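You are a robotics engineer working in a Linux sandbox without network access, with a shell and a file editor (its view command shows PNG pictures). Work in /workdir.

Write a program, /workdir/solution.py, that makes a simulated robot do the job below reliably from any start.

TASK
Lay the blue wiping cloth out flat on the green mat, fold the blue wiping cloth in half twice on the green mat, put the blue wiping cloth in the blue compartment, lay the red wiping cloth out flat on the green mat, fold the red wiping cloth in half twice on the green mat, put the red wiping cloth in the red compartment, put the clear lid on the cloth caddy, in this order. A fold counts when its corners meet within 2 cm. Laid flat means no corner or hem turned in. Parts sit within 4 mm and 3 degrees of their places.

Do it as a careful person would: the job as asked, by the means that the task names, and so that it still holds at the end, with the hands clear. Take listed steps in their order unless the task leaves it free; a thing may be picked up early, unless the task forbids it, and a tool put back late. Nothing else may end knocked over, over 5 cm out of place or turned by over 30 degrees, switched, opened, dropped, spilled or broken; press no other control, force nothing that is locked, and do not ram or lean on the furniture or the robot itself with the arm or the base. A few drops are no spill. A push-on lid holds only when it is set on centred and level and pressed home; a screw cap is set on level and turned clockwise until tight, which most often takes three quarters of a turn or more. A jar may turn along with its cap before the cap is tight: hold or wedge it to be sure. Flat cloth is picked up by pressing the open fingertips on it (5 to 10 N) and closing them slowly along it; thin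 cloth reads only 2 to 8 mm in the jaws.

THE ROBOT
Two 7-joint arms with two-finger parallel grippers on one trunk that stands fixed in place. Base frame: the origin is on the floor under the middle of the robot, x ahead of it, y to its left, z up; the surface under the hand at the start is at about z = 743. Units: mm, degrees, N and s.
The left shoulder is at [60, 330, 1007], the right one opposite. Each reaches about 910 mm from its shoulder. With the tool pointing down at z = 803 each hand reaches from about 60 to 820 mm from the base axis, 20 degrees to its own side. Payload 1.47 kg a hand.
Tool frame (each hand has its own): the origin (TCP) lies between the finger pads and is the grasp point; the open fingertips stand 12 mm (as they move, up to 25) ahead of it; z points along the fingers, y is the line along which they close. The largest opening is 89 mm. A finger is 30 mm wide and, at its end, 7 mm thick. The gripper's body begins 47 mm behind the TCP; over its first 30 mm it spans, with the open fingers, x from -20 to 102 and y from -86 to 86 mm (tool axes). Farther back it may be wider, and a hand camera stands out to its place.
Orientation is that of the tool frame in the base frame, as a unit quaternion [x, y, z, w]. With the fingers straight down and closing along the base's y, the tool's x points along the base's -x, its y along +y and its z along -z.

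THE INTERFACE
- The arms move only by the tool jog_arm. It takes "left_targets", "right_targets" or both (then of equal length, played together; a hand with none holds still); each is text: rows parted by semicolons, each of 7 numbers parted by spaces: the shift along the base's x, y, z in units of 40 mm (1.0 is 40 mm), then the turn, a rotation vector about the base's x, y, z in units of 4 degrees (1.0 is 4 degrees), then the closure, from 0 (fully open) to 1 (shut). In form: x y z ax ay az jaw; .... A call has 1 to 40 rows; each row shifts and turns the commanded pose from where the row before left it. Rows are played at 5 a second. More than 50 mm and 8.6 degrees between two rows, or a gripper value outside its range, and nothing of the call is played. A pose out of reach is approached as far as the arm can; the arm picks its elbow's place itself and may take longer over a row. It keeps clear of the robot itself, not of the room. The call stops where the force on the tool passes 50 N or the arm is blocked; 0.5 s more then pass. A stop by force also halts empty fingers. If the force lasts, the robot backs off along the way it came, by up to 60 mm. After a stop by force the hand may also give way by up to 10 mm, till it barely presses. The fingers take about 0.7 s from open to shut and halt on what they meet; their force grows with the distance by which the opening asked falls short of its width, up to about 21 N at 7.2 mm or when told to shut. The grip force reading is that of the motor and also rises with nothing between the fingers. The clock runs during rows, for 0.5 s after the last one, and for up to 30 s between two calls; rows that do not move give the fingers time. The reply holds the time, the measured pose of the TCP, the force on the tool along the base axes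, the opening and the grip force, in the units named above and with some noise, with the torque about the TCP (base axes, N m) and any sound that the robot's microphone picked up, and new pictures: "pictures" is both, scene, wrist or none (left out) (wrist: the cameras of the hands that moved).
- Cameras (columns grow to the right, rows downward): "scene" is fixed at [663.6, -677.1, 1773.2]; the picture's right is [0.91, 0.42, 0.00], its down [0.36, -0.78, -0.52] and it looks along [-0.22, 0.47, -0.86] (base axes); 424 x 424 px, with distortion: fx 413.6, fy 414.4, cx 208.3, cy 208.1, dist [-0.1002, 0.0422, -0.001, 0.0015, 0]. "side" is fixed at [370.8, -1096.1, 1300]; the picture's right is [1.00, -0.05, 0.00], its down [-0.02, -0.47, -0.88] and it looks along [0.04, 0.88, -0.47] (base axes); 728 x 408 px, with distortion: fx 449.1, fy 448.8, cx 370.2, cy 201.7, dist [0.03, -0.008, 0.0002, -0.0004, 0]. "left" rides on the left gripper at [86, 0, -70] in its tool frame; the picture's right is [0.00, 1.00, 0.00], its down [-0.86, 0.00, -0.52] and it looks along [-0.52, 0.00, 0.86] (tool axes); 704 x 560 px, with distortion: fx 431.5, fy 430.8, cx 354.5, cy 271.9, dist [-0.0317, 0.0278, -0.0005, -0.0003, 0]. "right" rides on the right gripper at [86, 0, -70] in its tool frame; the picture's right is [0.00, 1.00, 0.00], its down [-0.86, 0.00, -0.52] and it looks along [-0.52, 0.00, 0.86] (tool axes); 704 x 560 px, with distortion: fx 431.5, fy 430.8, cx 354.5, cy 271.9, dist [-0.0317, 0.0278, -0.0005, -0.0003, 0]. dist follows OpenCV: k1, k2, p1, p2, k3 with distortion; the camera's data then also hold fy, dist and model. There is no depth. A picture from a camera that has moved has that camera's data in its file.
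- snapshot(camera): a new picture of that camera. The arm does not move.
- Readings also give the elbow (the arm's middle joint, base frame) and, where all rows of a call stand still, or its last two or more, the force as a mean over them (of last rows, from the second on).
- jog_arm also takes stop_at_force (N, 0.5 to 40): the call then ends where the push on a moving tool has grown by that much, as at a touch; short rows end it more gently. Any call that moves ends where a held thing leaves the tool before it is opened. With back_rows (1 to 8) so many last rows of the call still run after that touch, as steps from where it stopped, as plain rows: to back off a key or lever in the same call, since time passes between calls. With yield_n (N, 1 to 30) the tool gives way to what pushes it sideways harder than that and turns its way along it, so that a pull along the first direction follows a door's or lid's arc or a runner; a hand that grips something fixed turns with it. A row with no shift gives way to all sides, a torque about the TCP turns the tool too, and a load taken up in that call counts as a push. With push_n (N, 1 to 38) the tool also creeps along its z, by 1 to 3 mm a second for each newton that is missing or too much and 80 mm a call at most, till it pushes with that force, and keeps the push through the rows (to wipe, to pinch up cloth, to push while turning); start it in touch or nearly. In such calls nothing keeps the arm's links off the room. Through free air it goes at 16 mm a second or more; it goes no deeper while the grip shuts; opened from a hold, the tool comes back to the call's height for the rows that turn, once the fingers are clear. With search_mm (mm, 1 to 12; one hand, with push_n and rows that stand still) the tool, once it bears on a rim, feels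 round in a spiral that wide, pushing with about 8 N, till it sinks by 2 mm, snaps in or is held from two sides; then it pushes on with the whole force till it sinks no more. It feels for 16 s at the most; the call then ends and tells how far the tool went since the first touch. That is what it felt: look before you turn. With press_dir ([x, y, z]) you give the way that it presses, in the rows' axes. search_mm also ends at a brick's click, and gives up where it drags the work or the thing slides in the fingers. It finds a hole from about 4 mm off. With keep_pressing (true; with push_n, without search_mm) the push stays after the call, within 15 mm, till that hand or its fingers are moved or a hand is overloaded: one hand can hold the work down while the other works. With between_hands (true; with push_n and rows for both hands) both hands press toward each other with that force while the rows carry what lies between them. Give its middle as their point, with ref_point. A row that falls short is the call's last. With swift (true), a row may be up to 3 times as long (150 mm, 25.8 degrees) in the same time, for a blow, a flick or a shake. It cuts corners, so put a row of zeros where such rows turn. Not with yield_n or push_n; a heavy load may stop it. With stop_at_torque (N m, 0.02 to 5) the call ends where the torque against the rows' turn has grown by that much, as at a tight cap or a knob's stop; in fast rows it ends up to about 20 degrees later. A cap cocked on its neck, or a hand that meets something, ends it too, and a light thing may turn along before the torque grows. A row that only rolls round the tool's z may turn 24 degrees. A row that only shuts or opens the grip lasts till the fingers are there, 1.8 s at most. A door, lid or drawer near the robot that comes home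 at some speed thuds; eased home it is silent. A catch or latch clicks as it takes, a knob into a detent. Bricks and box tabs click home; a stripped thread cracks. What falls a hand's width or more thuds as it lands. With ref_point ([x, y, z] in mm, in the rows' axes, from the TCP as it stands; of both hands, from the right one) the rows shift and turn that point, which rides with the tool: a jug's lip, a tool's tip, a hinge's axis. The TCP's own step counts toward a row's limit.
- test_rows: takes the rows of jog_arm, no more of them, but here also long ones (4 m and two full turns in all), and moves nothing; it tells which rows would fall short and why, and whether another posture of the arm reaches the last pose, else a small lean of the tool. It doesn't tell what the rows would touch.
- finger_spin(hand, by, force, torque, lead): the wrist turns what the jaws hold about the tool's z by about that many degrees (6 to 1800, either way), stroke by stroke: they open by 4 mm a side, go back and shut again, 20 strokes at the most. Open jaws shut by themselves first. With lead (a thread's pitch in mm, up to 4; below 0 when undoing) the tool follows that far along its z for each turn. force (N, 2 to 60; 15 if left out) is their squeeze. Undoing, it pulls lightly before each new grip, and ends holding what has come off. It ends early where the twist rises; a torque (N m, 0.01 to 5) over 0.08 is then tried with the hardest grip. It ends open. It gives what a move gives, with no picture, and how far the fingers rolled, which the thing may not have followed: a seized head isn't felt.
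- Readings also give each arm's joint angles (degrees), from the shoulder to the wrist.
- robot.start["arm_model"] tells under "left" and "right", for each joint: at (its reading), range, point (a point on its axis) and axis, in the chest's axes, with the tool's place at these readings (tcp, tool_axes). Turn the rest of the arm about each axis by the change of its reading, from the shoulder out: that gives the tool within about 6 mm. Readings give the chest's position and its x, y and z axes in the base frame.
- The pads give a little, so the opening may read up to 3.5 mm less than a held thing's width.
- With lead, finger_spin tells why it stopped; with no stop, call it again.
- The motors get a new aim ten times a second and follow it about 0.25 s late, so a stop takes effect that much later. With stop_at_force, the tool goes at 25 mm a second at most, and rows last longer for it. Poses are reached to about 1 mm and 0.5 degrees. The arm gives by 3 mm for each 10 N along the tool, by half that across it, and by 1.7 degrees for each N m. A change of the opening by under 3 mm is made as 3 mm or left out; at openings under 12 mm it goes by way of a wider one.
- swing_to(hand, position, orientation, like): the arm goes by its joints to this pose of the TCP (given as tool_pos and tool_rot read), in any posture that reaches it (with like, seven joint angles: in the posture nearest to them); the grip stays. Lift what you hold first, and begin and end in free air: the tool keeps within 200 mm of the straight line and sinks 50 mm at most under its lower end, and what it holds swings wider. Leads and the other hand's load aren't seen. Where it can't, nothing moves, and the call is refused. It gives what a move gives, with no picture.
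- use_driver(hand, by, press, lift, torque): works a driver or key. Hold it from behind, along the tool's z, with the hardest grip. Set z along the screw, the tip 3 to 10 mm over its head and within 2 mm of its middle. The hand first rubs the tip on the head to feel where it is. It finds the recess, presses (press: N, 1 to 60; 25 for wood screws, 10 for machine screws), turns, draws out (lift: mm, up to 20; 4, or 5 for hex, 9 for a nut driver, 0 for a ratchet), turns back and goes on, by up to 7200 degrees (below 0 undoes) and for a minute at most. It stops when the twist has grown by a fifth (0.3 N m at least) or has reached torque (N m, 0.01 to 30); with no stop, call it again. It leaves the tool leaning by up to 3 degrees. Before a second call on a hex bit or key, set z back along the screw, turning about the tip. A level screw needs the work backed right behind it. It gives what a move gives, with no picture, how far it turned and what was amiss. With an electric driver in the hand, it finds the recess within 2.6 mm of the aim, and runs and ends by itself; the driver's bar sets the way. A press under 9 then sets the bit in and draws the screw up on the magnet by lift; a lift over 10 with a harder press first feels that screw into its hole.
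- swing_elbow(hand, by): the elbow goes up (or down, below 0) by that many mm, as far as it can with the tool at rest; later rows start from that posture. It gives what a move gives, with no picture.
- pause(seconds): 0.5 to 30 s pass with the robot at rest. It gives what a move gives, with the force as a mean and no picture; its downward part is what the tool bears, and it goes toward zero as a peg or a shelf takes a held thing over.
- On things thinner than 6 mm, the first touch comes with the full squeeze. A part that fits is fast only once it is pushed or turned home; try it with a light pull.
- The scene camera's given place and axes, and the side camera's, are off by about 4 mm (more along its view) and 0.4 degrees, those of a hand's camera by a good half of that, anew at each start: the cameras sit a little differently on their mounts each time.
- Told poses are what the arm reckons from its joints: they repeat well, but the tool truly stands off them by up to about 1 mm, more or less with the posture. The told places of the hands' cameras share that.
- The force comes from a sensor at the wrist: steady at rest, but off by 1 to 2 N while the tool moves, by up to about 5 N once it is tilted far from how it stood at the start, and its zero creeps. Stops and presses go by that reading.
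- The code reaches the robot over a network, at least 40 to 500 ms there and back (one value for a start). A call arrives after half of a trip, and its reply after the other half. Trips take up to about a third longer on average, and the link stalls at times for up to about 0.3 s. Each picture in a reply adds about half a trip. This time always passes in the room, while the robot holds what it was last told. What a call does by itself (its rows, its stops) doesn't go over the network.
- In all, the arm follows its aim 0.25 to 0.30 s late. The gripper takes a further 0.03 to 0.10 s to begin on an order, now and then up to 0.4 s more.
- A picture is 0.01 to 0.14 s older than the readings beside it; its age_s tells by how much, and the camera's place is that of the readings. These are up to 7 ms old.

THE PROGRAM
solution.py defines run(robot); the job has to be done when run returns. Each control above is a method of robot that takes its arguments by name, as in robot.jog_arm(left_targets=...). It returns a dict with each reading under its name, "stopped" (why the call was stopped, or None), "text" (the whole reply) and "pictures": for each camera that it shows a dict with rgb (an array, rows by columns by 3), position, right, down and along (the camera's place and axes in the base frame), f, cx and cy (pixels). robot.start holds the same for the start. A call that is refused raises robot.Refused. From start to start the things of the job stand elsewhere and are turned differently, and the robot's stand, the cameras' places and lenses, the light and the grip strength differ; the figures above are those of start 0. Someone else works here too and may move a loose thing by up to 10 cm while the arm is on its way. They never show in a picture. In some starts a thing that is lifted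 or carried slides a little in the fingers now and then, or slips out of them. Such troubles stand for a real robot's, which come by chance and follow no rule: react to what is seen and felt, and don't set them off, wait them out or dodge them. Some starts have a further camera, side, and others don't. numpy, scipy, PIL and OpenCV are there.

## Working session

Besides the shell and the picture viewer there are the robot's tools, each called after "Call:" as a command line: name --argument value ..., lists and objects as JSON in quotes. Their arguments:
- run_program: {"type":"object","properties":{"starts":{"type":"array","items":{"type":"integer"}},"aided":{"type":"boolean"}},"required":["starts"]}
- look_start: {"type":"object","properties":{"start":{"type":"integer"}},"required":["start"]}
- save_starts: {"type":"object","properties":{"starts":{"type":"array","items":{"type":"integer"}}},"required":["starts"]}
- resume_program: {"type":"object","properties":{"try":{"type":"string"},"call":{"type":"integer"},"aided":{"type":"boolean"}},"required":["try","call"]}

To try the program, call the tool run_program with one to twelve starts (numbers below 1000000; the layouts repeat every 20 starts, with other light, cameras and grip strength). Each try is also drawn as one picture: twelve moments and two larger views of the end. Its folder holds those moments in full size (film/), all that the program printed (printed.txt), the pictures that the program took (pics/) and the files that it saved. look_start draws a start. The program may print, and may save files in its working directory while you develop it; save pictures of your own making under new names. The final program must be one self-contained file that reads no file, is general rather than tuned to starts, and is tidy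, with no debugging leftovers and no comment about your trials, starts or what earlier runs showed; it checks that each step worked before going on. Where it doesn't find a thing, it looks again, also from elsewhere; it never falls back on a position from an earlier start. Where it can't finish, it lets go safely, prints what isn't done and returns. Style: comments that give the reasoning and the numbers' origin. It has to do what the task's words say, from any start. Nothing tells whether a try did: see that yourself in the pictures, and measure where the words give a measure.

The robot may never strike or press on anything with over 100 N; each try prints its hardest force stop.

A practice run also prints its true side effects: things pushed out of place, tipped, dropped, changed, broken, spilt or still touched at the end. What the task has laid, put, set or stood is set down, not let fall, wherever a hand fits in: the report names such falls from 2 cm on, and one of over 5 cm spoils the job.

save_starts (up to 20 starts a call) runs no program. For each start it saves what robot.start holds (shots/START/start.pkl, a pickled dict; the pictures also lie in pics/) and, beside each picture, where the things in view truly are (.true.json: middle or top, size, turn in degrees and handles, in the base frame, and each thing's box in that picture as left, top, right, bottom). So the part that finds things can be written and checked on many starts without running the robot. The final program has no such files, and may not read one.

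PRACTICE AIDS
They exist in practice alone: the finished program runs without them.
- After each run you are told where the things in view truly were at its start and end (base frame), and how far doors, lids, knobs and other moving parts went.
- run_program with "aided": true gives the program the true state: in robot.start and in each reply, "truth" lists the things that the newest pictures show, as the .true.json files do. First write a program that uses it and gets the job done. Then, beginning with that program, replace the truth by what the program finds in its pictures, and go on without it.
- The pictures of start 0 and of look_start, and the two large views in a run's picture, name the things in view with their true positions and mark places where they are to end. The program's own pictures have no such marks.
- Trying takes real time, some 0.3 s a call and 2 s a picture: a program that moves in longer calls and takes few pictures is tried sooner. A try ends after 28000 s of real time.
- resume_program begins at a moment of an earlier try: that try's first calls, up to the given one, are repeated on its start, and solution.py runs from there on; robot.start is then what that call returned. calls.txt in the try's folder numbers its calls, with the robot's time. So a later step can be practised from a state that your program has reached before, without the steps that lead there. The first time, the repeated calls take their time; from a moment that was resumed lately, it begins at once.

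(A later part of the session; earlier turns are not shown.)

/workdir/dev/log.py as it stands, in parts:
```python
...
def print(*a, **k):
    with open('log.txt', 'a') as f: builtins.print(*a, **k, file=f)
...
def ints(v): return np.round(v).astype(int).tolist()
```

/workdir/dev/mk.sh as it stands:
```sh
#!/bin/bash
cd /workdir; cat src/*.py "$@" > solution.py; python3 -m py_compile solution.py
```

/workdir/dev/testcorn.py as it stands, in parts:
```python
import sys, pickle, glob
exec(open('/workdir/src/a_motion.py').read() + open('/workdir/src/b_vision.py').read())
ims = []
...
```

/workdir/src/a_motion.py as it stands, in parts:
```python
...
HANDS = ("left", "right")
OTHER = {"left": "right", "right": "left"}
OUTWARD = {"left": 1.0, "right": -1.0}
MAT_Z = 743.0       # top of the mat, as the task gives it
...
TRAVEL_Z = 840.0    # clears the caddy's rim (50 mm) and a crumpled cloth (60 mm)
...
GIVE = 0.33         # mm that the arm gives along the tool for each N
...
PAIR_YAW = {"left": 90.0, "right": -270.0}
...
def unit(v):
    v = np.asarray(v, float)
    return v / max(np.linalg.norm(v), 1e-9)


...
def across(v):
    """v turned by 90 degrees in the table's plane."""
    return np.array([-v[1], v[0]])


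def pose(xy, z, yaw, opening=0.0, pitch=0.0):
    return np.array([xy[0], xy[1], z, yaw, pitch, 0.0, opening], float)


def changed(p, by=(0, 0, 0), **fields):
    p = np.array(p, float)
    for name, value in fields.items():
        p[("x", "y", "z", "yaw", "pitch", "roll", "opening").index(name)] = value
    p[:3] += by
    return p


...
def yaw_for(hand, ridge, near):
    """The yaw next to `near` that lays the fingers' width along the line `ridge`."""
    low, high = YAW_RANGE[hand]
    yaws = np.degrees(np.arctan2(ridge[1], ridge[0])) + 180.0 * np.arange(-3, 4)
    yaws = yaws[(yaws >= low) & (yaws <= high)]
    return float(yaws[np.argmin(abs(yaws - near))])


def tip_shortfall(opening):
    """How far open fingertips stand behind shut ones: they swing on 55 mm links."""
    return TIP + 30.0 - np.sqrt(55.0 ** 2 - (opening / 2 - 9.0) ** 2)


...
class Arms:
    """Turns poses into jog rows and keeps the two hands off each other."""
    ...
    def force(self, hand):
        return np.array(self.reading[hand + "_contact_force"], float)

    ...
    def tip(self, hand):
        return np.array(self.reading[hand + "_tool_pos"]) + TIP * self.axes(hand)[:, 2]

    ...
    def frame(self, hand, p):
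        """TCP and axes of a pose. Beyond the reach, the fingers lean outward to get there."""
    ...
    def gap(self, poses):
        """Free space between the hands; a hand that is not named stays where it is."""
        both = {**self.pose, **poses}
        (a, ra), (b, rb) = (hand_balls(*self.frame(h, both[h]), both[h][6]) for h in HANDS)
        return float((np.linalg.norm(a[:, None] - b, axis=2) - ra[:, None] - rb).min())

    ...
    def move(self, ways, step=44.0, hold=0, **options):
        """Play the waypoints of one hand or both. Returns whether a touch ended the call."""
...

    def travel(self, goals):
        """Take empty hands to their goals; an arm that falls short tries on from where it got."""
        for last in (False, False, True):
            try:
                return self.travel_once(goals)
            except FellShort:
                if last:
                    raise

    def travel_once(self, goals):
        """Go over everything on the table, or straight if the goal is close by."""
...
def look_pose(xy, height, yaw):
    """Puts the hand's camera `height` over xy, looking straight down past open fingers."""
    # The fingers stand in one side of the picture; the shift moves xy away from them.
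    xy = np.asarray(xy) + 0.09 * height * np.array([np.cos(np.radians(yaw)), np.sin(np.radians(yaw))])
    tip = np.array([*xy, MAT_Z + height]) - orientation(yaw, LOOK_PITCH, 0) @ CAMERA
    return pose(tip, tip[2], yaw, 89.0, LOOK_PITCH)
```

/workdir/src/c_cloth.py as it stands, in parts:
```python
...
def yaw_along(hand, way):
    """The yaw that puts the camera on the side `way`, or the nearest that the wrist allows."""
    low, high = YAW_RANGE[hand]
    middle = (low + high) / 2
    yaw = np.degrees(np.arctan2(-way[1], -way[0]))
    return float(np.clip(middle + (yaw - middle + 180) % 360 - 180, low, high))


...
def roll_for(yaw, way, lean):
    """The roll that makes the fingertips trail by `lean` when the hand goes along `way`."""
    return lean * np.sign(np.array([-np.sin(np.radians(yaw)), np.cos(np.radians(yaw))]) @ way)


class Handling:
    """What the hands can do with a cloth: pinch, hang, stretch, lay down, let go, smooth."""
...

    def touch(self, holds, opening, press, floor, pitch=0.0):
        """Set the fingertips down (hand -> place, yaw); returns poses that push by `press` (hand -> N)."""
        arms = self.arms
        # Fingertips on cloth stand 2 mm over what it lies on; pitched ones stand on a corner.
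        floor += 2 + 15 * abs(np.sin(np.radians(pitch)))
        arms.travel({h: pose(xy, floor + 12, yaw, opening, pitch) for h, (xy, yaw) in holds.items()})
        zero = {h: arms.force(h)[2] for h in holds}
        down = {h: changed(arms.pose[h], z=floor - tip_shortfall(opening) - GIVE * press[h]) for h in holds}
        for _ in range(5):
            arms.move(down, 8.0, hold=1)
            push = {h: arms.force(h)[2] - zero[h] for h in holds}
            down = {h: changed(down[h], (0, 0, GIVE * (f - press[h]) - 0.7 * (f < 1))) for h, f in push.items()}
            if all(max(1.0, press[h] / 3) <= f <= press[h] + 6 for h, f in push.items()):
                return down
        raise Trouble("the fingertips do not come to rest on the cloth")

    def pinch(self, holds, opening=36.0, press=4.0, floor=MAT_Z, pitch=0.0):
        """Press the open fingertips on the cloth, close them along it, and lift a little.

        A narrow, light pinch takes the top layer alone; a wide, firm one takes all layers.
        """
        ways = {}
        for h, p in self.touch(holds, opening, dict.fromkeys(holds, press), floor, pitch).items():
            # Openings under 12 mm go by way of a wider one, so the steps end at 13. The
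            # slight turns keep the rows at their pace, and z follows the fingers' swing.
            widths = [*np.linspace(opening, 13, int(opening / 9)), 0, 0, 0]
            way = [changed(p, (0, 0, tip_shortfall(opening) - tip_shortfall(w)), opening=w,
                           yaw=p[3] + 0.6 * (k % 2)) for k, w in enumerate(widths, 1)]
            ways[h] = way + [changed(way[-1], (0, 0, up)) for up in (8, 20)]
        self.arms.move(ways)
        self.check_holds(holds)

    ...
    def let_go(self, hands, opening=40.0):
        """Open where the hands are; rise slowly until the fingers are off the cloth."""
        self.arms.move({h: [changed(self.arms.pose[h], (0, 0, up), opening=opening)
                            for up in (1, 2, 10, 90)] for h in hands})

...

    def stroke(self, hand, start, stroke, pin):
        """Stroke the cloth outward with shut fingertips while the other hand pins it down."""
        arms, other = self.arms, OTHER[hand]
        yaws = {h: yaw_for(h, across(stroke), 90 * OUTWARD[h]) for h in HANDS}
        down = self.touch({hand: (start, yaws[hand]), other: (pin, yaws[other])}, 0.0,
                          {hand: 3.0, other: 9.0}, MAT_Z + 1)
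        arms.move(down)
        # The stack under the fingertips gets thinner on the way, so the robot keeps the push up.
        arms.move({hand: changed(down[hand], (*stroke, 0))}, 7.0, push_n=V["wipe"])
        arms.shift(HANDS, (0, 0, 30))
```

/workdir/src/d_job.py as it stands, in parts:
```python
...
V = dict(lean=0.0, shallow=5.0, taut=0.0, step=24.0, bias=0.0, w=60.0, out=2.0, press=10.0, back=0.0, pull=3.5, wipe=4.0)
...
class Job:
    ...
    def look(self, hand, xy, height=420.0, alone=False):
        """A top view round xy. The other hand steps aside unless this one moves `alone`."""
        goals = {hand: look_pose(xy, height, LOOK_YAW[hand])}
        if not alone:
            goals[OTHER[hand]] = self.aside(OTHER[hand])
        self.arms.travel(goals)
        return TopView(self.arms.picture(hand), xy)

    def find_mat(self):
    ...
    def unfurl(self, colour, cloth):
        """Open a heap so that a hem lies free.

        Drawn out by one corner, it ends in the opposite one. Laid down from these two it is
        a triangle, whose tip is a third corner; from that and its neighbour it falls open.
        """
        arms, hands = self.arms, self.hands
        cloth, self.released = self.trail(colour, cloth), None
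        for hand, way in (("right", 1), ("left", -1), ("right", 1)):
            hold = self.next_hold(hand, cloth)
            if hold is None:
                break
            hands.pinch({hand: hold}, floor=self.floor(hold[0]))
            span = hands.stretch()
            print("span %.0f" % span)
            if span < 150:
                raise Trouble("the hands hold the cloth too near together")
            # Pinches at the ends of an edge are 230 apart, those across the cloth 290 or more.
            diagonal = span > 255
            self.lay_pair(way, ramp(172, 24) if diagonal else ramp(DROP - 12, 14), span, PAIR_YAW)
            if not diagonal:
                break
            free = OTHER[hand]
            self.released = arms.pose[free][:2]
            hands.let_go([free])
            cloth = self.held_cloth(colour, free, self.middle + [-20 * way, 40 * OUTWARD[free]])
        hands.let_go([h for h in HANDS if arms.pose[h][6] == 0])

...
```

```bash
cd /workdir && cat dev/log.py dev/t4.py dev/t5.py dev/show.py dev/tops.py
```

```text
# ---- dev logging (not part of the final program)
import pickle, time, traceback, builtins
def print(*a, **k):
    with open('log.txt', 'a') as f: builtins.print(*a, **k, file=f)
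LOG = dict(n=0, t0=time.time(), colour='blue')
def _thing(arms, name):
    return next((t for t in (arms.reading.get('truth') or []) if t['name'] == name), None)
def _cloth(arms):
    return _thing(arms, LOG['colour'] + ' wiping cloth')
def say(arms, *a):
    t = _cloth(arms)
    print('%3.0fs' % arms.reading['time_s'], *a, *([] if t is None or 'own_corners' not in t else [' '.join('%d,%d,%d' % (k[0], k[1], k[2] - 743) for k in t['own_corners']), t.get('lies_open')]))
_picture = Arms.picture
def picture(self, camera):
    shot = _picture(self, camera); LOG['n'] += 1
    pickle.dump((shot, _cloth(self), {h: self.tip(h) for h in HANDS}, LOG['colour'], self.reading.get('truth')), open('k_%02d.pkl' % LOG['n'], 'wb'))
    say(self, 'pic', LOG['n'], camera)
    return shot
Arms.picture = picture
_pinch = Handling.pinch
def pinch(self, holds, *a, **k):
    LOG['pinch'] = holds
    pickle.dump(holds, open('p_%02d.pkl' % LOG['n'], 'wb'))
    try: _pinch(self, holds, *a, **k)
    finally: print('     pinch', *['%s %s y%.0f w%.1f' % (h[0], np.round(v[0]).astype(int).tolist(), v[1], self.arms.width(h)) for h, v in holds.items()], 'F', LOG.get('F'))
Handling.pinch = pinch
_touch = Handling.touch
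def touch(self, holds, *a, **k):
    r = _touch(self, holds, *a, **k); LOG['F'] = [(float(self.arms.force(h)[2]), round(float(self.arms.tip(h)[2]) - 743, 1)) for h in holds]; return r
Handling.touch = touch

def fail():
    print(''.join(traceback.format_exc().splitlines(True)[-4:]), end='')

_init = Arms.__init__
def init(self, robot):
    class R:
        def __getattr__(_, name):
            f = getattr(robot, name)
            if name != 'jog_arm': return f
            def g(**k):
                t = time.time(); r = f(**k)
                open('times.txt', 'a').write('%s %.1f sim %.1f real %.1f %s\n' % (name, r['time_s'], r['time_s'] - self.reading['time_s'], time.time() - t, r['stopped'] or ''))
                return r
            return g
    _init(self, R())
Arms.__init__ = init
print('clock', time.strftime('%H:%M:%S'))

def shape(tag, cloth):
    q = cloth.square()
    print('     %s box %s area %.3f short %s' % (tag, cloth.box()[2].round(), cloth.area / SIDE ** 2, [int(np.linalg.norm(cloth.outline - k, axis=1).min()) for k in q]))

import os, random, itertools
def own(arms):
    t = _cloth(arms)
    return None if t is None or 'own_corners' not in t else np.array(t['own_corners'], float)
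def pairs(arms):
    "lower minus upper, for the best pairing"
    k = own(arms)
    if k is None: return []
    best = min((((0, 1), (2, 3)), ((0, 3), (1, 2))), key=lambda q: sum(length(k[a] - k[b]) for a, b in q))
    best = sorted(best, key=lambda ab: -k[list(ab), 1].mean())
    return [(k[a] - k[b]) * (1 if k[a][2] < k[b][2] else -1) for a, b in best]
def spread(arms):
    k = own(arms)
    return 999 if k is None else max(length(a - b) for a, b in itertools.combinations(k, 2))
def meas(c):
    s, cut, dent = c.measures()
    return 'sides %s cut %.0f dent %.0f area %.3f at %s %+.0f' % (s.round().astype(int).tolist(), cut, dent, c.area / SEEN ** 2, c.centre.round().astype(int).tolist(), np.degrees(np.arcsin(c.box()[1][1])))
def traced(cls, name, after=None):
    f = getattr(cls, name)
    def g(self, *a, **k):
        if after is None: say(self.arms, '>>', name)
        r = f(self, *a, **k)
        if after: after(self, name, r)
        return r
    setattr(cls, name, g)
for n in ('unfurl', 'smooth', 'fold_first', 'fold_second', 'stow', 'recover'): traced(Job, n)
traced(Job, 'find_cloth', lambda s, n, r: print('     seen', meas(r)))
traced(Job, 'lay_by_hem', lambda s, n, r: say(s.arms, '<< lay_by_hem'))
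traced(Job, 'hem_holds', lambda s, n, r: print('     hem way', r[1]))
def _tips(s): return ' '.join('%s(%d,%d,%d)w%.1f' % (h[0], *(s.arms.tip(h) - [0, 0, 743]), s.arms.width(h)) for h in HANDS if s.arms.pose[h][6] == 0)
_lay = Handling.lay
def lay(self, *a, **k):
    say(self.arms, '   hang', _tips(self)); _lay(self, *a, **k); say(self.arms, '   laid', _tips(self))
Handling.lay = lay
_move = Arms.move
class Late(BaseException): pass
def move(self, ways, *a, **k):
    if time.time() - LOG['t0'] > LOG.get('cap', 1e9): raise Late
    try: return _move(self, ways, *a, **k)
    except FellShort:
        print('SHORT', {h: (ints(np.atleast_2d(w)[-1]), ints(self.pose[h]), ints(self.reading[h + '_joint angles'])) for h, w in ways.items()}, self.reading['text'][:300].replace('\n', ' ')); raise
Arms.move = move
def vary(**choices):
    V.update({k: random.choice(v) for k, v in choices.items()})
    return ' '.join('%s=%g' % (k, V[k]) for k in choices)
def ints(v): return np.round(v).astype(int).tolist()

def run(robot):
    job = Job(robot); arms = job.arms; random.seed(os.urandom(8)); print(os.getcwd())
    late = lambda: time.time() - LOG['t0'] > 1900
    job.find_mat()
    for c in ('blue', 'red'):
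        LOG['colour'] = c
        while not late():
            try:
                cloth = job.lay_flat(c); say(arms, 'FLAT')
                v = vary(lean=[0, 25, 40], shallow=[4, 7], taut=[-1, 3, 7], step=[20, 40], back=[0], bias=[0])
                job.fold_first(cloth); cloth = job.find_cloth(c)
                p = pairs(arms); print('R1', v, [ints(q) for q in p], meas(cloth))
                if max(map(length, p)) > 20 or late(): continue
                v = vary(lean=[0, 25, 40], shallow=[4, 7], w=[60, 75], press=[10], step=[20, 40])
                job.fold_second(cloth); place = job.find_compartment(c); cloth = job.find_cloth(c)
                print('R2', v, '%.0f' % spread(arms), ints(own(arms) - own(arms).mean(0)), meas(cloth))
                if spread(arms) > 50: continue
                v = vary(w=[60, 80], press=[8, 14], turn=[0, 45, 90, -45])
                job.stow(cloth, place); job.look('right', place, 330.0)
                print('R3', v, '%.0f' % spread(arms), ints(own(arms) - own(arms).mean(0)), ints(place), _cloth(arms))
                break
            except Trouble:
                fail()
                try: job.recover()
                except Exception: fail(); return
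            except Exception:
                fail(); return
    print('real %.0f' % (time.time() - LOG['t0']))

def run(robot):
    job = Job(robot); arms = job.arms; hands = job.hands
    job.find_mat()
    J = lambda tag: print(tag, 'gap %.0f' % arms.gap({}), *[ints(arms.reading[h + '_joint angles']) for h in HANDS], [ints(arms.force(h)) for h in HANDS])
    def attempt(tag, f):
        try: f(); J(tag)
        except Exception: print(tag); fail()
    m = job.middle; Z = MAT_Z + 40
    pair = lambda x, z, s=230: {h: pose((x, m[1] + OUTWARD[h] * s / 2), z, PAIR_YAW[h]) for h in HANDS}
    for x0 in (167, 185):
        attempt('pair', lambda: arms.travel(pair(m[0], 900)))
        attempt('near', lambda: arms.move(pair(x0, 983, 200)))
        attempt('far', lambda: arms.move(pair(x0 + 375, Z, 200)))
        attempt('look', lambda: arms.travel({'left': look_pose(m + [-20, 40], 380, 90)}))
        attempt('p130', lambda: arms.travel({'left': pose(job.mat + [-59, 34], Z, 130, 36)}))
        attempt('look', lambda: arms.travel({'left': look_pose(m + [-20, 40], 380, 90)}))
        attempt('p241', lambda: arms.travel({'left': pose(job.mat + [-35, -20], Z, 241, 36)}))
        job.look('right', m)
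    for way in (1, -1):
        for hand in HANDS:
            st = m + [way * 95, 118 * OUTWARD[hand]]
            attempt('stroke %d %s' % (way, hand), lambda: arms.travel({hand: pose(st, Z, 90 * OUTWARD[hand]), OTHER[hand]: pose(st - [165 * way, 25 * OUTWARD[hand]], Z, -90 * OUTWARD[hand])}))
        job.look('right', m)
    side = dict(zip(HANDS, (1, -1) if job.mat[1] > 20 else (-1, 1)))
    c = np.array([np.clip(500, job.mat[0] - 35, job.mat[0] + 45) - 45, m[1]])
    P = lambda half, dy, z, w, lean=0: {h: changed(pose(c + [s * half, dy], z, yaw_along(h, (s, 0)), w, -20.0), roll=roll_for(yaw_along(h, (s, 0)), (0, -1), lean)) for h, s in side.items()}
    attempt('f2a', lambda: arms.travel(P(110, 0, 840, 60)))
    attempt('f2b', lambda: arms.travel(P(40, 0, Z, 60)))
    arms.picture('scene')
    attempt('f2c', lambda: arms.move(P(40, 165, 866, 0, 20)))
    attempt('f2d', lambda: arms.move(P(40, -90, Z, 0, 20)))
    attempt('f2e', lambda: arms.move(P(100, -90, Z + 70, 0, 20)))
    attempt('look', lambda: job.look('right', m))
import sys, pickle, glob, os
exec(''.join(open(f).read() for f in sorted(glob.glob('/workdir/src/*.py'))))
ims = []; sz = int(sys.argv[2]); R = int(os.environ.get('R', 230))
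for f in sys.argv[3:]:
    shot, t, tips, col, _ = pickle.load(open(f, 'rb'))
    if shot['along'][2] > -0.8:
        im = cv2.resize(shot['rgb'][:, 72:632, ::-1], (sz, sz), interpolation=cv2.INTER_AREA)
    else:
        c = shot['position'][:2] + shot['along'][:2] * (743 - shot['position'][2]) / shot['along'][2]
        v = TopView(shot, c); Ps = v.cloths(col)
        P = min(Ps, key=lambda p: length(p.centre - c)) if Ps else None
        if P is not None: c = (P.outline.min(0) + P.outline.max(0)) / 2
        v = TopView(shot, c, (R, R)); Ps = v.cloths(col)
        im = v.rgb[:, :, ::-1].copy(); im[v.seen == 0] //= 3
        px = lambda p: (int(round(p[1] - v.origin[1])), int(round(p[0] - v.origin[0])))
        if t and 'own_corners' in t:
            for k in t['own_corners']: cv2.circle(im, px(k), 7, (0, 255, 255), 1)
        if Ps and not os.environ.get('PLAIN'):
            P = min(Ps, key=lambda p: length(p.centre - c))
            for k in P.corners(): cv2.putText(im, '%.1f' % k.doubt, px(k.place - 22 * k.inward + [4, -12]), 0, 0.6, (0, 0, 0), 2)
        g = f.replace('k_', 'p_')
        if os.path.exists(g):
            for h, (xy, yaw) in pickle.load(open(g, 'rb')).items():
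                r = np.array([np.cos(np.radians(yaw)), np.sin(np.radians(yaw))])
                for s in (1, -1): cv2.line(im, px(xy + s * 21 * across(r) - 15 * r), px(xy + s * 21 * across(r) + 15 * r), (255, 0, 255), 3)
        im = cv2.resize(im, (sz, sz), interpolation=cv2.INTER_AREA)
    cv2.putText(im, f.split('/')[-2].replace('_start', ' s') + ' ' + f[-6:-4] + (' %.2f' % t['lies_open'] if t and 'lies_open' in t else ''), (4, 14), 0, 0.45, (0, 255, 255), 1)
    ims.append(im)
cols = int(sys.argv[1])
while len(ims) % cols: ims.append(np.zeros_like(ims[0]))
cv2.imwrite('/workdir/t.png', np.vstack([np.hstack(ims[i:i + cols]) for i in range(0, len(ims), cols)]))
import sys, pickle, glob
for d in sys.argv[1:]:
    fs = sorted(glob.glob('/workdir/runs/%s/k_*.pkl' % d))
    for f in fs[1:]:
        if pickle.load(open(f, 'rb'))[0]['along'][2] < -0.8: print(f)
```

```bash
cd /workdir && ls runs | tail -20 && cut -c1-420 runs/021_start5/log.txt | head -90
```

```text
018_start4
018_start5
018_start6
018_start7
019_start7
020_start0
020_start1
020_start12
020_start15
020_start18
020_start2
020_start3
020_start4
020_start5
020_start6
020_start8
020_start9
021_start12
021_start4
021_start5
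clock 03:00:38
  5s pic 1 right 327,291,-1 310,200,-2 291,136,11 440,225,-2 0.27
pair gap 47 [47, 0, -11, 125, 0, 56, -54] [-68, -62, 72, 130, 57, 85, 69] [[0, 0, 0], [0, 0, 0]]
near gap 17 [60, -36, 7, 142, 4, 74, -25] [-25, -91, 36, 147, 41, 117, 86] [[0, 0, 0], [0, 0, 0]]
far gap 17 [41, 29, -11, 106, 8, 46, -65] [-94, -70, 95, 112, 73, 78, 67] [[0, 0, 0], [0, 0, 1]]
look gap 153 [37, -18, -10, 134, 31, 53, -80] [-94, -70, 95, 112, 73, 78, 67] [[0, 0, 0], [0, 0, 0]]
SHORT {'left': ([380, -23, 783, 130, 0, 0, 36], [386, -7, 877, 121, 7, 0, 36], [34, -1, 12, 131, 3, 42, -16])} time_s: 19.9 left_tool_pos: [384.2, -4.5, 900.9] left_tool_rot: [0.868, -0.493, 0.055, 0.031] left_contact_force: [-0.2, 0.0, 0.0] left_torque: [-0.01, -0.02, -0.01] left_grip_width: 43.5 left_grip_force: 0.2 left_joint angles: [33.8, -0.6, 11.5, 131.2, 2.9, 42.3, -15.9] left_elbow: [94.2, 294.1, 13
SHORT {'left': ([380, -23, 783, 130, 0, 0, 36], [386, -7, 877, 121, 7, 0, 36], [34, -1, 12, 131, 3, 42, -16])} time_s: 21.5 left_tool_pos: [384.3, -4.2, 901.0] left_tool_rot: [0.868, -0.493, 0.056, 0.032] left_contact_force: [-0.1, 0.2, 0.1] left_torque: [-0.03, -0.01, 0.0] left_grip_width: 35.5 left_grip_force: 0.1 left_joint angles: [33.8, -0.7, 11.5, 131.3, 2.9, 42.3, -16.1] left_elbow: [93.9, 294.9, 1300
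SHORT {'left': ([380, -23, 783, 130, 0, 0, 36], [386, -7, 877, 121, 7, 0, 36], [34, -1, 12, 131, 3, 42, -16])} time_s: 22.7 left_tool_pos: [384.3, -4.2, 901.1] left_tool_rot: [0.868, -0.493, 0.056, 0.032] left_contact_force: [-0.1, 0.2, 0.0] left_torque: [-0.04, -0.01, -0.01] left_grip_width: 35.5 left_grip_force: 0.1 left_joint angles: [33.8, -0.7, 11.5, 131.3, 2.9, 42.3, -16.1] left_elbow: [93.9, 294.9, 13
p130
                ~~~~~^^^^^^^^^^^^^^^^^^^^^
  File "solution.py", line 226, in move
    raise FellShort("an arm fell short of its way")
<run_path>.FellShort: an arm fell short of its way
look gap 153 [38, -19, -11, 134, 30, 53, -79] [-94, -70, 95, 112, 73, 78, 67] [[0, 0, 0], [0, 0, 0]]
SHORT {'left': ([404, -77, 783, 241, 0, 0, 36], [405, 4, 943, 143, 20, 0, 36], [23, -14, 20, 138, 4, 35, 3])} time_s: 27.2 left_tool_pos: [398.8, 9.3, 965.7] left_tool_rot: [0.933, -0.316, 0.165, 0.057] left_contact_force: [0.4, -0.2, 0.0] left_torque: [0.02, 0.05, 0.0] left_grip_width: 67.6 left_grip_force: 0.0 left_joint angles: [23.2, -13.8, 20.5, 137.8, 4.5, 35.2, 3.3] left_elbow: [33.1, 322.0, 1302.9] 
SHORT {'left': ([404, -77, 783, 241, 0, 0, 36], [406, 4, 942, 143, 20, 0, 36], [23, -14, 20, 138, 4, 35, 3])} time_s: 28.3 left_tool_pos: [399.0, 8.9, 965.2] left_tool_rot: [0.933, -0.315, 0.165, 0.057] left_contact_force: [-0.2, 0.0, -0.1] left_torque: [-0.02, -0.02, 0.0] left_grip_width: 35.5 left_grip_force: 0.1 left_joint angles: [23.1, -13.6, 20.5, 137.8, 4.4, 35.1, 3.4] left_elbow: [32.8, 320.9, 1303.
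SHORT {'left': ([404, -77, 783, 241, 0, 0, 36], [406, 4, 942, 143, 20, 0, 36], [23, -14, 20, 138, 4, 35, 3])} time_s: 29.4 left_tool_pos: [399.0, 8.9, 965.2] left_tool_rot: [0.933, -0.315, 0.165, 0.057] left_contact_force: [-0.2, -0.3, -0.3] left_torque: [0.02, -0.04, 0.02] left_grip_width: 35.5 left_grip_force: 0.0 left_joint angles: [23.1, -13.6, 20.5, 137.8, 4.4, 35.1, 3.4] left_elbow: [32.8, 320.9, 1303
p241
                ~~~~~^^^^^^^^^^^^^^^^^^^^^
  File "solution.py", line 226, in move
    raise FellShort("an arm fell short of its way")
<run_path>.FellShort: an arm fell short of its way
 36s pic 2 right 327,291,-1 310,200,-2 291,136,11 440,225,-2 0.27
pair gap 47 [28, -1, 8, 125, 0, 56, -54] [-71, -70, 70, 129, 62, 92, 66] [[0, 0, 0], [0, 0, 0]]
near gap 17 [41, -36, 20, 141, 12, 74, -36] [-29, -89, 37, 146, 42, 115, 84] [[0, -1, -1], [0, 0, 0]]
far gap 17 [24, 30, 6, 103, -4, 47, -58] [-97, -71, 96, 108, 73, 79, 68] [[0, 0, 0], [0, 0, 0]]
look gap 164 [17, -18, 8, 133, 38, 56, -84] [-97, -71, 96, 108, 73, 79, 68] [[0, 0, 0], [0, 0, 0]]
SHORT {'left': ([380, -23, 783, 130, 0, 0, 36], [389, 1, 892, 117, 10, 1, 36], [12, -5, 31, 134, 8, 41, -25])} time_s: 53.1 left_tool_pos: [386.9, 4.4, 915.9] left_tool_rot: [0.849, -0.521, 0.079, 0.043] left_contact_force: [0.1, -0.2, -0.3] left_torque: [0.03, 0.02, 0.0] left_grip_width: 51.7 left_grip_force: 0.1 left_joint angles: [12.2, -5.1, 31.4, 133.6, 8.5, 41.1, -25.3] left_elbow: [73.1, 298.8, 1302.9
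SHORT {'left': ([380, -23, 783, 130, 0, 0, 36], [389, 1, 892, 117, 10, 0, 36], [12, -5, 31, 133, 9, 42, -26])} time_s: 54.8 left_tool_pos: [386.9, 4.6, 915.9] left_tool_rot: [0.849, -0.521, 0.075, 0.045] left_contact_force: [-0.2, -0.5, -0.1] left_torque: [0.07, -0.02, 0.02] left_grip_width: 35.5 left_grip_force: 0.0 left_joint angles: [12.2, -4.8, 31.3, 133.2, 8.7, 41.7, -25.5] left_elbow: [74.0, 299.1, 130
SHORT {'left': ([380, -23, 783, 130, 0, 0, 36], [389, 1, 892, 117, 10, 0, 36], [12, -5, 31, 133, 9, 42, -26])} time_s: 55.9 left_tool_pos: [386.9, 4.6, 915.9] left_tool_rot: [0.849, -0.521, 0.075, 0.045] left_contact_force: [-0.1, -0.4, -0.1] left_torque: [0.05, -0.02, 0.02] left_grip_width: 35.5 left_grip_force: 0.1 left_joint angles: [12.2, -4.8, 31.3, 133.2, 8.7, 41.7, -25.5] left_elbow: [74.0, 299.1, 130
p130
                ~~~~~^^^^^^^^^^^^^^^^^^^^^
  File "solution.py", line 226, in move
    raise FellShort("an arm fell short of its way")
<run_path>.FellShort: an arm fell short of its way
look gap 164 [17, -18, 8, 134, 38, 56, -85] [-97, -71, 96, 108, 73, 79, 68] [[0, 0, 0], [0, 0, 0]]
SHORT {'left': ([404, -77, 783, 241, 0, 0, 36], [405, 6, 945, 140, 21, 0, 36], [3, -18, 39, 139, 18, 35, -9])} time_s: 60.7 left_tool_pos: [398.6, 11.5, 967.7] left_tool_rot: [0.924, -0.335, 0.173, 0.063] left_contact_force: [0.1, -0.3, 0.0] left_torque: [0.03, 0.01, 0.0] left_grip_width: 69.5 left_grip_force: 0.2 left_joint angles: [3.4, -17.9, 39.2, 138.6, 17.5, 35.2, -9.1] left_elbow: [7.1, 299.8, 1298.0]
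SHORT {'left': ([404, -77, 783, 241, 0, 0, 36], [405, 6, 946, 140, 21, 0, 36], [3, -18, 39, 138, 18, 35, -9])} time_s: 61.8 left_tool_pos: [398.6, 11.4, 968.6] left_tool_rot: [0.924, -0.335, 0.173, 0.063] left_contact_force: [0.0, -0.1, -0.3] left_torque: [-0.01, 0.0, 0.0] left_grip_width: 35.5 left_grip_force: 0.1 left_joint angles: [3.4, -18.0, 39.1, 138.5, 17.5, 35.4, -9.1] left_elbow: [6.0, 300.0, 1298.0
SHORT {'left': ([404, -77, 783, 241, 0, 0, 36], [405, 6, 946, 140, 21, 0, 36], [3, -18, 39, 138, 18, 35, -9])} time_s: 63.0 left_tool_pos: [398.5, 11.4, 968.5] left_tool_rot: [0.924, -0.335, 0.173, 0.063] left_contact_force: [-0.1, -0.2, -0.3] left_torque: [0.01, -0.02, 0.0] left_grip_width: 35.5 left_grip_force: 0.1 left_joint angles: [3.4, -18.0, 39.1, 138.5, 17.5, 35.4, -9.1] left_elbow: [6.0, 300.0, 1298
p241
                ~~~~~^^^^^^^^^^^^^^^^^^^^^
  File "solution.py", line 226, in move
    raise FellShort("an arm fell short of its way")
<run_path>.FellShort: an arm fell short of its way
 69s pic 3 right 327,291,-1 310,200,-2 291,136,11 440,225,-2 0.27
stroke 1 left gap 44 [8, 26, 23, 113, -15, 44, -50] [-58, -52, 102, 122, 61, 63, -79] [[0, 0, 0], [0, 0, 0]]
SHORT {'left': ([356, -144, 783, 90, 0, 0, 0], [433, -46, 839, 90, 0, 0, 0], [18, 20, 29, 111, -13, 52, -36])} time_s: 78.1 left_tool_pos: [432.9, -46.3, 863.7] left_tool_rot: [-0.707, 0.708, 0.001, 0.001] left_contact_force: [0.2, -0.3, -0.2] left_torque: [0.03, 0.03, 0.0] left_grip_width: 0.0 left_grip_force: 22.0 left_joint angles: [18.4, 20.5, 29.3, 111.2, -12.8, 51.5, -35.9] left_elbow: [189.9, 260.0, 1
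SHORT {'right': ([522, -169, 783, -90, 0, 0, 0], [522, -169, 783, -90, 0, 0, 0], [-94, -48, 106, 120, 56, 60, -109]), 'left': ([356, -144, 783, 90, 0, 0, 0], [433, -46, 839, 90, 0, 0, 0], [18, 20, 29, 111, -13, 52, -36])} time_s: 79.2 left_tool_pos: [433.1, -46.1, 863.9] left_tool_rot: [0.707, -0.707, -0.001, -0.001] left_contact_force: [0.0, -0.5, -0.1] left_torque: [0.07, -0.01, 0.01] left_grip_width: 0.0 left_grip
SHORT {'right': ([522, -169, 783, -90, 0, 0, 0], [522, -169, 783, -90, 0, 0, 0], [-94, -48, 106, 120, 56, 60, -109]), 'left': ([356, -144, 783, 90, 0, 0, 0], [433, -46, 839, 90, 0, 0, 0], [18, 20, 29, 111, -13, 52, -36])} time_s: 80.3 left_tool_pos: [433.1, -46.1, 863.8] left_tool_rot: [0.707, -0.707, -0.001, -0.001] left_contact_force: [0.0, -0.5, -0.2] left_torque: [0.07, 0.0, 0.0] left_grip_width: 0.0 left_grip_fo
stroke 1 right
                ~~~~~^^^^^^^^^^^^^^^^^^^^^
  File "solution.py", line 226, in move
    raise FellShort("an arm fell short of its way")
<run_path>.FellShort: an arm fell short of its way
 85s pic 4 right 327,291,-1 310,200,-2 291,136,11 440,225,-2 0.27
stroke -1 left gap 44 [134, -14, -92, 146, -24, 36, -28] [-86, -63, 106, 98, 64, 72, -86] [[0, 0, 0], [1, 0, 0]]
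stroke -1 right gap 44 [77, 53, -44, 78, 38, 63, -63] [-46, -55, 81, 154, 65, 63, -106] [[0, 0, 0], [0, 0, 0]]
102s pic 5 right 327,291,-1 310,200,-2 291,136,11 440,225,-2 0.27
SHORT {'left': ([328, -51, 840, 0, -20, 0, 60], [345, 55, 859, 29, -13, 0, 60], [111, -17, -59, 141, -36, 52, -74]), 'right': ([548, -51, 840, -180, -20, 0, 60], [504, -59, 890, -173, -7, 0, 60], [-91, -53, 96, 98, 52, 87, -10])} time_s: 106.2 left_tool_pos: [339.7, 52.1, 882.8] left_tool_rot: [-0.247, 0.962, 0.029, 0.112] left_contact_force: [0.0, -0.2, 0.0] left_torque: [0.03, 0.01, 0.01] left_grip_width: 54.3 left
SHORT {'left': ([328, -51, 840, 0, -20, 0, 60], [344, 52, 858, 28, -14, 0, 60], [112, -17, -59, 141, -37, 51, -74]), 'right': ([548, -51, 840, -180, -20, 0, 60], [516, -57, 877, -174, -10, 0, 60], [-106, -37, 121, 94, 34, 79, 2])} time_s: 108.5 left_tool_pos: [338.6, 49.0, 881.9] left_tool_rot: [-0.239, 0.964, 0.026, 0.116] left_contact_force: [-0.2, -0.5, 0.1] left_torque: [0.08, -0.03, 0.02] left_grip_width: 60.4 l
f2a gap 155 [120, 2, -60, 137, -27, 36, -95] [-126, -50, 134, 73, 38, 91, 7] [[0, 0, 0], [0, 0, 0]]
f2b gap 18 [100, 23, -47, 132, 0, 21, -122] [-113, -43, 132, 97, 39, 77, 5] [[0, 0, 0], [0, 0, 0]]
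112s pic 6 scene 327,291,-1 310,200,-2 291,136,11 440,225,-2 0.27
f2c gap 13 [120, -14, -70, 138, -48, 62, -97] [-115, -41, 138, 84, 54, 79, 15] [[0, -1, 0], [0, 0, 0]]
f2d gap 13 [96, 49, -43, 90, 5, 60, -116] [-123, -34, 130, 114, 51, 73, -16] [[0, 0, -1], [0, 0, 0]]
f2e gap 133 [106, 39, -45, 94, 0, 68, -112] [-130, -36, 130, 96, 47, 85, -11] [[0, 0, 0], [0, 0, 0]]
124s pic 7 right 327,291,-1 310,200,-2 291,136,11 440,225,-2 0.27
look gap 254 [78, -56, -59, 145, -46, 77, -132] [-111, 45, 158, 148, -34, 49, 35] [[0, 0, 0], [0, 0, 0]]
```

```bash
cd /workdir && python3 -c "
import pickle,numpy as np
s=pickle.load(open('shots/0/start.pkl','rb'))
import pprint
pprint.pprint(s['arm_model'],width=200)
print(s.keys())
"; nproc; free -g
```

```text
{'left': {'at': [81.89, -40.63, -48.31, 126.51, -29.33, 84.04, -135.23],
          'axis': [[0.0, 0.0, -1.0], [0.99, 0.1411, 0.0], [0.0919, -0.6446, -0.7589], [0.5785, 0.6549, -0.4863], [-0.7061, 0.7005, 0.1034], [0.7044, 0.7098, 0.0011], [-0.0011, -0.0005, 1.0]],
          'point': [[60.0, 330.0, 0.0], [60.0, 330.0, 0.0], [33.1, 518.9, 222.4], [75.6, 498.2, 245.1], [349.1, 280.2, 276.9], [349.1, 280.2, 276.9], [403.2, 226.7, 180.0]],
          'range': [[-175.0, 175.0], [-116.0, 118.0], [-175.0, 175.0], [-3.0, 181.0], [-175.0, 175.0], [-95.0, 178.0], [-175.0, 175.0]],
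          'slides': [False, False, False, False, False, False, False],
          'tcp': [403.3, 226.8, 30.2],
          'tool_axes': [[-1.0, 0.0001, -0.0011], [0.0001, 1.0, 0.0005], [0.0011, 0.0005, -1.0]]},
 'right': {'at': [40.61, -12.8, -2.17, 111.27, -0.49, 81.54, -141.46],
           'axis': [[0.0, 0.0, 1.0], [-0.6509, 0.7591, 0.0], [-0.1682, -0.1442, 0.9752], [-0.6224, 0.7826, 0.0084], [0.7734, 0.6166, -0.1474], [-0.6234, 0.7819, 0.0], [-0.0002, -0.0002, -1.0]],
           'point': [[60.0, -330.0, 0.0], [60.0, -330.0, 0.0], [10.7, -372.3, 285.7], [50.9, -340.5, 297.3], [325.1, -122.7, 323.5], [325.1, -122.7, 323.5], [384.5, -75.3, 226.5]],
           'range': [[-175.0, 175.0], [-116.0, 118.0], [-175.0, 175.0], [-3.0, 181.0], [-175.0, 175.0], [-95.0, 178.0], [-175.0, 175.0]],
           'slides': [False, False, False, False, False, False, False],
           'tcp': [384.4, -75.3, 76.7],
           'tool_axes': [[-1.0, -0.0005, 0.0002], [-0.0005, 1.0, -0.0002], [-0.0002, -0.0002, -1.0]]}}
dict_keys(['stopped', 'text', 'time_s', 'left_tool_pos', 'left_tool_rot', 'left_contact_force', 'left_torque', 'left_grip_width', 'left_grip_force', 'left_joint angles', 'left_elbow', 'right_tool_pos', 'right_tool_rot', 'right_contact_force', 'right_torque', 'right_grip_width', 'right_grip_force', 'right_joint angles', 'right_elbow', 'chest position', 'chest axes', 'pictures', 'arm_model'])
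2
               total        used        free      shared  buff/cache   available
Mem:               3           0           3           0           0           3
Swap:              0           0           0
```

```bash
cd /workdir && cat > dev/fk.py <<'EOF'
import pickle, numpy as np
from scipy.spatial.transform import Rotation
M = pickle.load(open('/workdir/shots/0/start.pkl','rb'))['arm_model']
def fk(h, q):
    m = M[h]; pts = np.array(m['point'] + [m['tcp']], float); ax = np.array(m['axis'], float); T = np.array(m['tool_axes']).T
    for j in range(7):
        R = Rotation.from_rotvec(ax[j] / np.linalg.norm(ax[j]) * np.radians(q[j] - m['at'][j])).as_matrix()
        pts[j+1:] = pts[j] + (pts[j+1:] - pts[j]) @ R.T; ax[j+1:] = ax[j+1:] @ R.T; T = R @ T
    return pts + [0, 0, 1007], T
def segd(a, b, c, d):
    t = np.linspace(0, 1, 30)[:, None]
    D = np.linalg.norm((a + t * (b - a))[:, None] - (c + t * (d - c))[None], axis=2)
    i = np.unravel_index(D.argmin(), D.shape)
    return D.min(), i[0] / 29, i[1] / 29
def report(ql, qr):
    L, TL = fk('left', ql); R, TR = fk('right', qr)
    names = {'upper': (0, 3), 'fore': (3, 4), 'wrist': (4, 6), 'hand': (6, 7)}
    print(' L', *[np.round(L[i]).astype(int) for i in (3, 4, 6, 7)]); print(' R', *[np.round(R[i]).astype(int) for i in (3, 4, 6, 7)])
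    out = sorted((*segd(L[a], L[b], R[c], R[d]), n, m) for n, (a, b) in names.items() for m, (c, d) in names.items())
    print('   ', ['%s-%s %.0f (%.1f %.1f)' % (o[3], o[4], o[0], o[1], o[2]) for o in out[:3]])
if __name__ == '__main__':
    report([34, -1, 12, 131, 3, 42, -16], [-94, -70, 95, 112, 73, 78, 67])
    report([23, -14, 20, 138, 4, 35, 3], [-94, -70, 95, 112, 73, 78, 67])
    report([12, -5, 31, 134, 8, 41, -25], [-97, -71, 96, 108, 73, 79, 68])
    report([3, -18, 39, 139, 18, 35, -9], [-97, -71, 96, 108, 73, 79, 68])
    report([18, 20, 29, 111, -13, 52, -36], [-94, -48, 106, 120, 56, 60, -109])
    print('ok')
    report([8, 26, 23, 113, -15, 44, -50], [-58, -52, 102, 122, 61, 63, -79])
    report([100, 23, -47, 132, 0, 21, -122], [-113, -43, 132, 97, 39, 77, 5])
    report([60, -36, 7, 142, 4, 74, -25], [-25, -91, 36, 147, 41, 117, 86])
    report([41, 29, -11, 106, 8, 46, -65], [-94, -70, 95, 112, 73, 78, 67])
    report([120, -14, -70, 138, -48, 62, -97], [-115, -41, 138, 84, 54, 79, 15])
EOF
python3 dev/fk.py; grep -h -o "stopped[^\n]*\|short[^\n]*" runs/021_start5/calls.txt | head; head -30 runs/021_start5/calls.txt | cut -c1-250
```

```text
 L [  92  295 1301] [ 309   71 1140] [ 371    7 1054] [382 -11 906]
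 R [ 132  -57 1103] [ 473 -124 1055] [ 543 -154  959] [ 544 -155  809]
    ['hand-fore 111 (0.0 0.7)', 'wrist-fore 111 (1.0 0.7)', 'hand-wrist 165 (0.1 0.0)']
 L [  32  323 1303] [ 279  111 1172] [ 361   44 1107] [403  14 967]
 R [ 132  -57 1103] [ 473 -124 1055] [ 543 -154  959] [ 544 -155  809]
    ['hand-fore 137 (0.4 0.7)', 'wrist-fore 147 (1.0 0.6)', 'hand-wrist 175 (0.8 0.0)']
 L [  73  300 1303] [ 307   92 1144] [ 376   32 1060] [389  10 913]
 R [ 146  -60 1097] [ 489 -120 1052] [ 558 -150  955] [ 557 -151  805]
    ['hand-fore 131 (0.1 0.6)', 'wrist-fore 131 (1.0 0.6)', 'hand-wrist 185 (0.3 0.0)']
 L [   7  300 1298] [ 270  107 1169] [ 359   51 1105] [401  16 966]
 R [ 146  -60 1097] [ 489 -120 1052] [ 558 -150  955] [ 557 -151  805]
    ['hand-fore 136 (0.4 0.6)', 'wrist-fore 149 (1.0 0.6)', 'hand-wrist 182 (0.8 0.0)']
 L [ 188  262 1267] [ 392   18 1115] [ 438  -42 1018] [439 -41 869]
 R [ 126 -107 1192] [ 447 -145 1054] [ 518 -168  956] [ 515 -168  806]
    ['hand-wrist 109 (0.0 0.0)', 'wrist-wrist 109 (1.0 0.0)', 'hand-fore 109 (0.0 1.0)']
ok
 L [ 227  286 1249] [ 465  116 1054] [523  68 956] [523  70 806]
 R [ -22 -101 1179] [ 279   29 1053] [352  45 955] [350  45 805]
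    ['wrist-hand 158 (0.4 0.0)', 'wrist-wrist 158 (0.4 1.0)', 'fore-wrist 166 (1.0 1.0)']
 L [  72  178 1263] [ 271   16 1023] [343 -47 946] [394 -47 805]
 R [ 184 -138 1197] [ 499  -60 1064] [537 -53 947] [487 -53 806]
    ['hand-hand 93 (1.0 1.0)', 'wrist-fore 166 (0.5 0.6)', 'fore-fore 172 (1.0 0.5)']
 L [ -11  439 1275] [ 135  121 1254] [ 168   52 1156] [ 169   53 1007]
 R [-193 -178 1044] [  88 -146 1252] [ 164 -152 1155] [ 164 -153 1005]
    ['hand-wrist 204 (0.0 0.9)', 'wrist-wrist 204 (1.0 0.9)', 'hand-hand 204 (0.0 0.0)']
 L [ 208  215 1238] [ 472   74 1054] [539  41 957] [538  40 807]
 R [ 132  -57 1103] [ 473 -124 1055] [ 543 -154  959] [ 544 -155  809]
    ['hand-wrist 189 (0.0 0.6)', 'wrist-wrist 189 (1.0 0.6)', 'wrist-fore 191 (0.4 1.0)']
 L [ 129  352 1296] [ 291   92 1123] [ 339   54 1016] [387 106 883]
 R [ 186 -144 1202] [ 497   -2 1126] [ 539   48 1021] [493  99 888]
    ['hand-hand 107 (1.0 1.0)', 'wrist-fore 167 (0.4 0.7)', 'fore-fore 175 (1.0 0.6)']
1 2.9 s jog_arm
2 5.3 s jog_arm
3 5.7 s snapshot
4 10.2 s jog_arm
5 12.5 s jog_arm
6 15.4 s jog_arm
7 17.8 s jog_arm
8 19.9 s jog_arm
9 21.5 s jog_arm
10 22.7 s jog_arm
11 24.7 s jog_arm
12 27.2 s jog_arm
13 28.3 s jog_arm
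14 29.4 s jog_arm
15 30.7 s jog_arm
16 33.1 s jog_arm
17 36.2 s jog_arm
18 36.5 s snapshot
19 41.7 s jog_arm
20 44.0 s jog_arm
21 47.7 s jog_arm
22 51.0 s jog_arm
23 53.1 s jog_arm
24 54.8 s jog_arm
25 55.9 s jog_arm
26 57.8 s jog_arm
27 60.7 s jog_arm
28 61.8 s jog_arm
29 63.0 s jog_arm
30 64.3 s jog_arm
```

```bash
cd /workdir && python3 - <<'EOF'
import re
p='src/a_motion.py'; s=open(p).read()
s=s.replace('''    def travel(self, goals):
        """Take empty hands to their goals; an arm that falls short tries on from where it got."""
        for last in (False, False, True):
            try:
                return self.travel_once(goals)
            except FellShort:
                if last:
                    raise
''','''    def raise_elbows(self, hands=HANDS):
        """To spare a far turned wrist an arm drops its elbow inward, into the other arm's way."""
        for hand in hands:
            self.reading.update(self.robot.swing_elbow(hand=hand, by=250.0))

    def travel(self, goals):
        """Take empty hands to their goals; an arm that falls short tries on from where it got."""
        for last in (False, False, True):
            try:
                return self.travel_once(goals)
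            except FellShort:
                if last:
                    raise
                self.raise_elbows()
''')
open(p,'w').write(s)
p='src/c_cloth.py'; s=open(p).read()
s=s.replace('''    def touch(self, holds, opening, press, floor, pitch=0.0):
        """Set the fingertips down (hand -> place, yaw); returns poses that push by `press` (hand -> N)."""
        arms = self.arms
        # Fingertips on cloth stand 2 mm over what it lies on; pitched ones stand on a corner.
        floor += 2 + 15 * abs(np.sin(np.radians(pitch)))
        arms.travel({h: pose(xy, floor + 12, yaw, opening, pitch) for h, (xy, yaw) in holds.items()})
        zero = {h: arms.force(h)[2] for h in holds}
        down = {h: changed(arms.pose[h], z=floor - tip_shortfall(opening) - GIVE * press[h]) for h in holds}
''','''    def touch(self, poses, press):
        """Set the fingertips down on the cloth; returns poses that push by `press` (hand -> N)."""
        arms, down = self.arms, {}
        for h, p in poses.items():
            # Fingertips on cloth stand 2 mm over what it lies on; leaning ones stand on a corner.
            corner = 15 * abs(arms.frame(h, p)[1][2, 0])
            down[h] = changed(p, (0, 0, 2 + corner - tip_shortfall(p[6]) - GIVE * press[h]))
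        arms.travel({h: changed(p, (0, 0, 14 + GIVE * press[h])) for h, p in down.items()})
        zero = {h: arms.force(h)[2] for h in poses}
''').replace("push = {h: arms.force(h)[2] - zero[h] for h in holds}","push = {h: arms.force(h)[2] - zero[h] for h in poses}")
s=s.replace('''        ways = {}
        for h, p in self.touch(holds, opening, dict.fromkeys(holds, press), floor, pitch).items():
''','''        poses, ways = {h: pose(xy, floor, yaw, opening, pitch) for h, (xy, yaw) in holds.items()}, {}
        for h, p in self.touch(poses, dict.fromkeys(holds, press)).items():
''')
i=s.index('    def stroke(self')
s=s[:i]+'''    def stroke(self, hand, start, stroke, pin):
        """Stroke the cloth outward with shut fingertips while the other hand pins it down."""
        arms, other = self.arms, OTHER[hand]
        # The pinning hand comes from its own side and leans that way, to keep the wrists apart.
        home = unit(arms.shoulder[other][:2] - pin)
        poses = {hand: pose(start, MAT_Z + 1, yaw_for(hand, across(stroke), 90 * OUTWARD[hand])),
                 other: pose(pin, MAT_Z + 1, yaw_along(other, -home), 0.0, 25.0)}
        ready = {hand: changed(poses[hand], z=TRAVEL_Z),
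                 other: changed(poses[other], (0, 190 * OUTWARD[other], 0), z=TRAVEL_Z)}
        arms.travel(ready)
        down = self.touch(poses, {hand: 3.0, other: 9.0})
        arms.move(down)
        # The stack under the fingertips gets thinner on the way, so the robot keeps the push up.
        arms.move({hand: changed(down[hand], (*stroke, 0))}, 7.0, push_n=V["wipe"])
        arms.move({hand: changed(arms.pose[hand], z=TRAVEL_Z),
                   other: [changed(arms.pose[other], z=MAT_Z + 50), ready[other]]})
'''
open(p,'w').write(s)
p='src/d_job.py'; s=open(p).read()
s=s.replace('''            hands.let_go([free])
            cloth =''','''            hands.let_go([free])
            arms.raise_elbows([hand])
            cloth =''')
open(p,'w').write(s)
p='dev/log.py'; s=open(p).read()
s=s.replace("self.reading['text'][:300].replace('\\n', ' '))","[ints(self.reading[h + '_elbow']) for h in HANDS])")
s=s.replace("if name != 'jog_arm': return f","if name not in ('jog_arm', 'swing_elbow'): return f")
open(p,'w').write(s)
EOF
cat > dev/t5.py <<'EOF'

def run(robot):
    job = Job(robot); arms = job.arms; hands = job.hands
    job.find_mat()
    J = lambda tag: print(tag, '%.0fs gap %.0f' % (arms.reading['time_s'], arms.gap({})), *[ints(arms.reading[h + '_elbow']) for h in HANDS], [ints(arms.tip(h)) for h in HANDS])
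    def attempt(tag, f):
        try: f(); J(tag)
        except Exception: print(tag, 'FAILED', traceback.format_exc().splitlines()[-1])
    m = job.middle; Z = MAT_Z + 60
    pair = lambda x, z, s=230: {h: pose((x, m[1] + OUTWARD[h] * s / 2), z, PAIR_YAW[h]) for h in HANDS}
    for x0 in (185,):
        attempt('pair', lambda: arms.travel(pair(m[0], 900)))
        attempt('near', lambda: arms.move(pair(x0, 983, 200)))
        attempt('far', lambda: arms.move(pair(x0 + 375, Z, 200)))
        attempt('elb', lambda: arms.raise_elbows(['right'])); print(arms.reading['text'][-300:])
        attempt('look', lambda: arms.travel({'left': look_pose(m + [-20, 40], 380, 90)}))
        attempt('p130', lambda: arms.travel({'left': pose(job.mat + [-59, 34], Z, 130, 36)}))
        attempt('look', lambda: arms.travel({'left': look_pose(m + [-20, 40], 380, 90)}))
        attempt('p241', lambda: arms.travel({'left': pose(job.mat + [-35, -20], Z, 241, 36)}))
        job.look('right', m)
    def fake(self, poses, press):
        down = {h: changed(p, z=Z) for h, p in poses.items()}; arms.travel(down); J('  touch'); return down
    Handling.touch = fake
    mv = Arms.move
    Arms.move = lambda s, w, *a, push_n=None, **k: mv(s, w, *a, **k)
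    for way in (1, -1):
        for hand in HANDS:
            st = m + [way * 95, 118 * OUTWARD[hand]]
            attempt('stroke %d %s' % (way, hand), lambda: hands.stroke(hand, st, np.array([way * 50., 0]), st - [165 * way, 25 * OUTWARD[hand]]))
        job.look('right', m)
    side = dict(zip(HANDS, (1, -1) if job.mat[1] > 20 else (-1, 1)))
    c = np.array([np.clip(500, job.mat[0] - 35, job.mat[0] + 45) - 45, m[1]])
    P = lambda half, dy, z, w, lean=0: {h: changed(pose(c + [s * half, dy], z, yaw_along(h, (s, 0)), w, -20.0), roll=roll_for(yaw_along(h, (s, 0)), (0, -1), lean)) for h, s in side.items()}
    attempt('f2a', lambda: arms.travel(P(110, 0, 840, 60)))
    attempt('f2b', lambda: arms.travel(P(40, 0, Z, 60)))
    attempt('f2c', lambda: arms.move(P(40, 165, 866, 0, 20)))
    attempt('f2d', lambda: arms.move(P(40, -90, Z, 0, 20)))
    attempt('f2e', lambda: arms.move(P(100, -90, Z + 70, 0, 20)))
    attempt('look', lambda: job.look('right', m))
EOF
dev/mk.sh dev/log.py dev/t5.py
```

```text
(no output)
```

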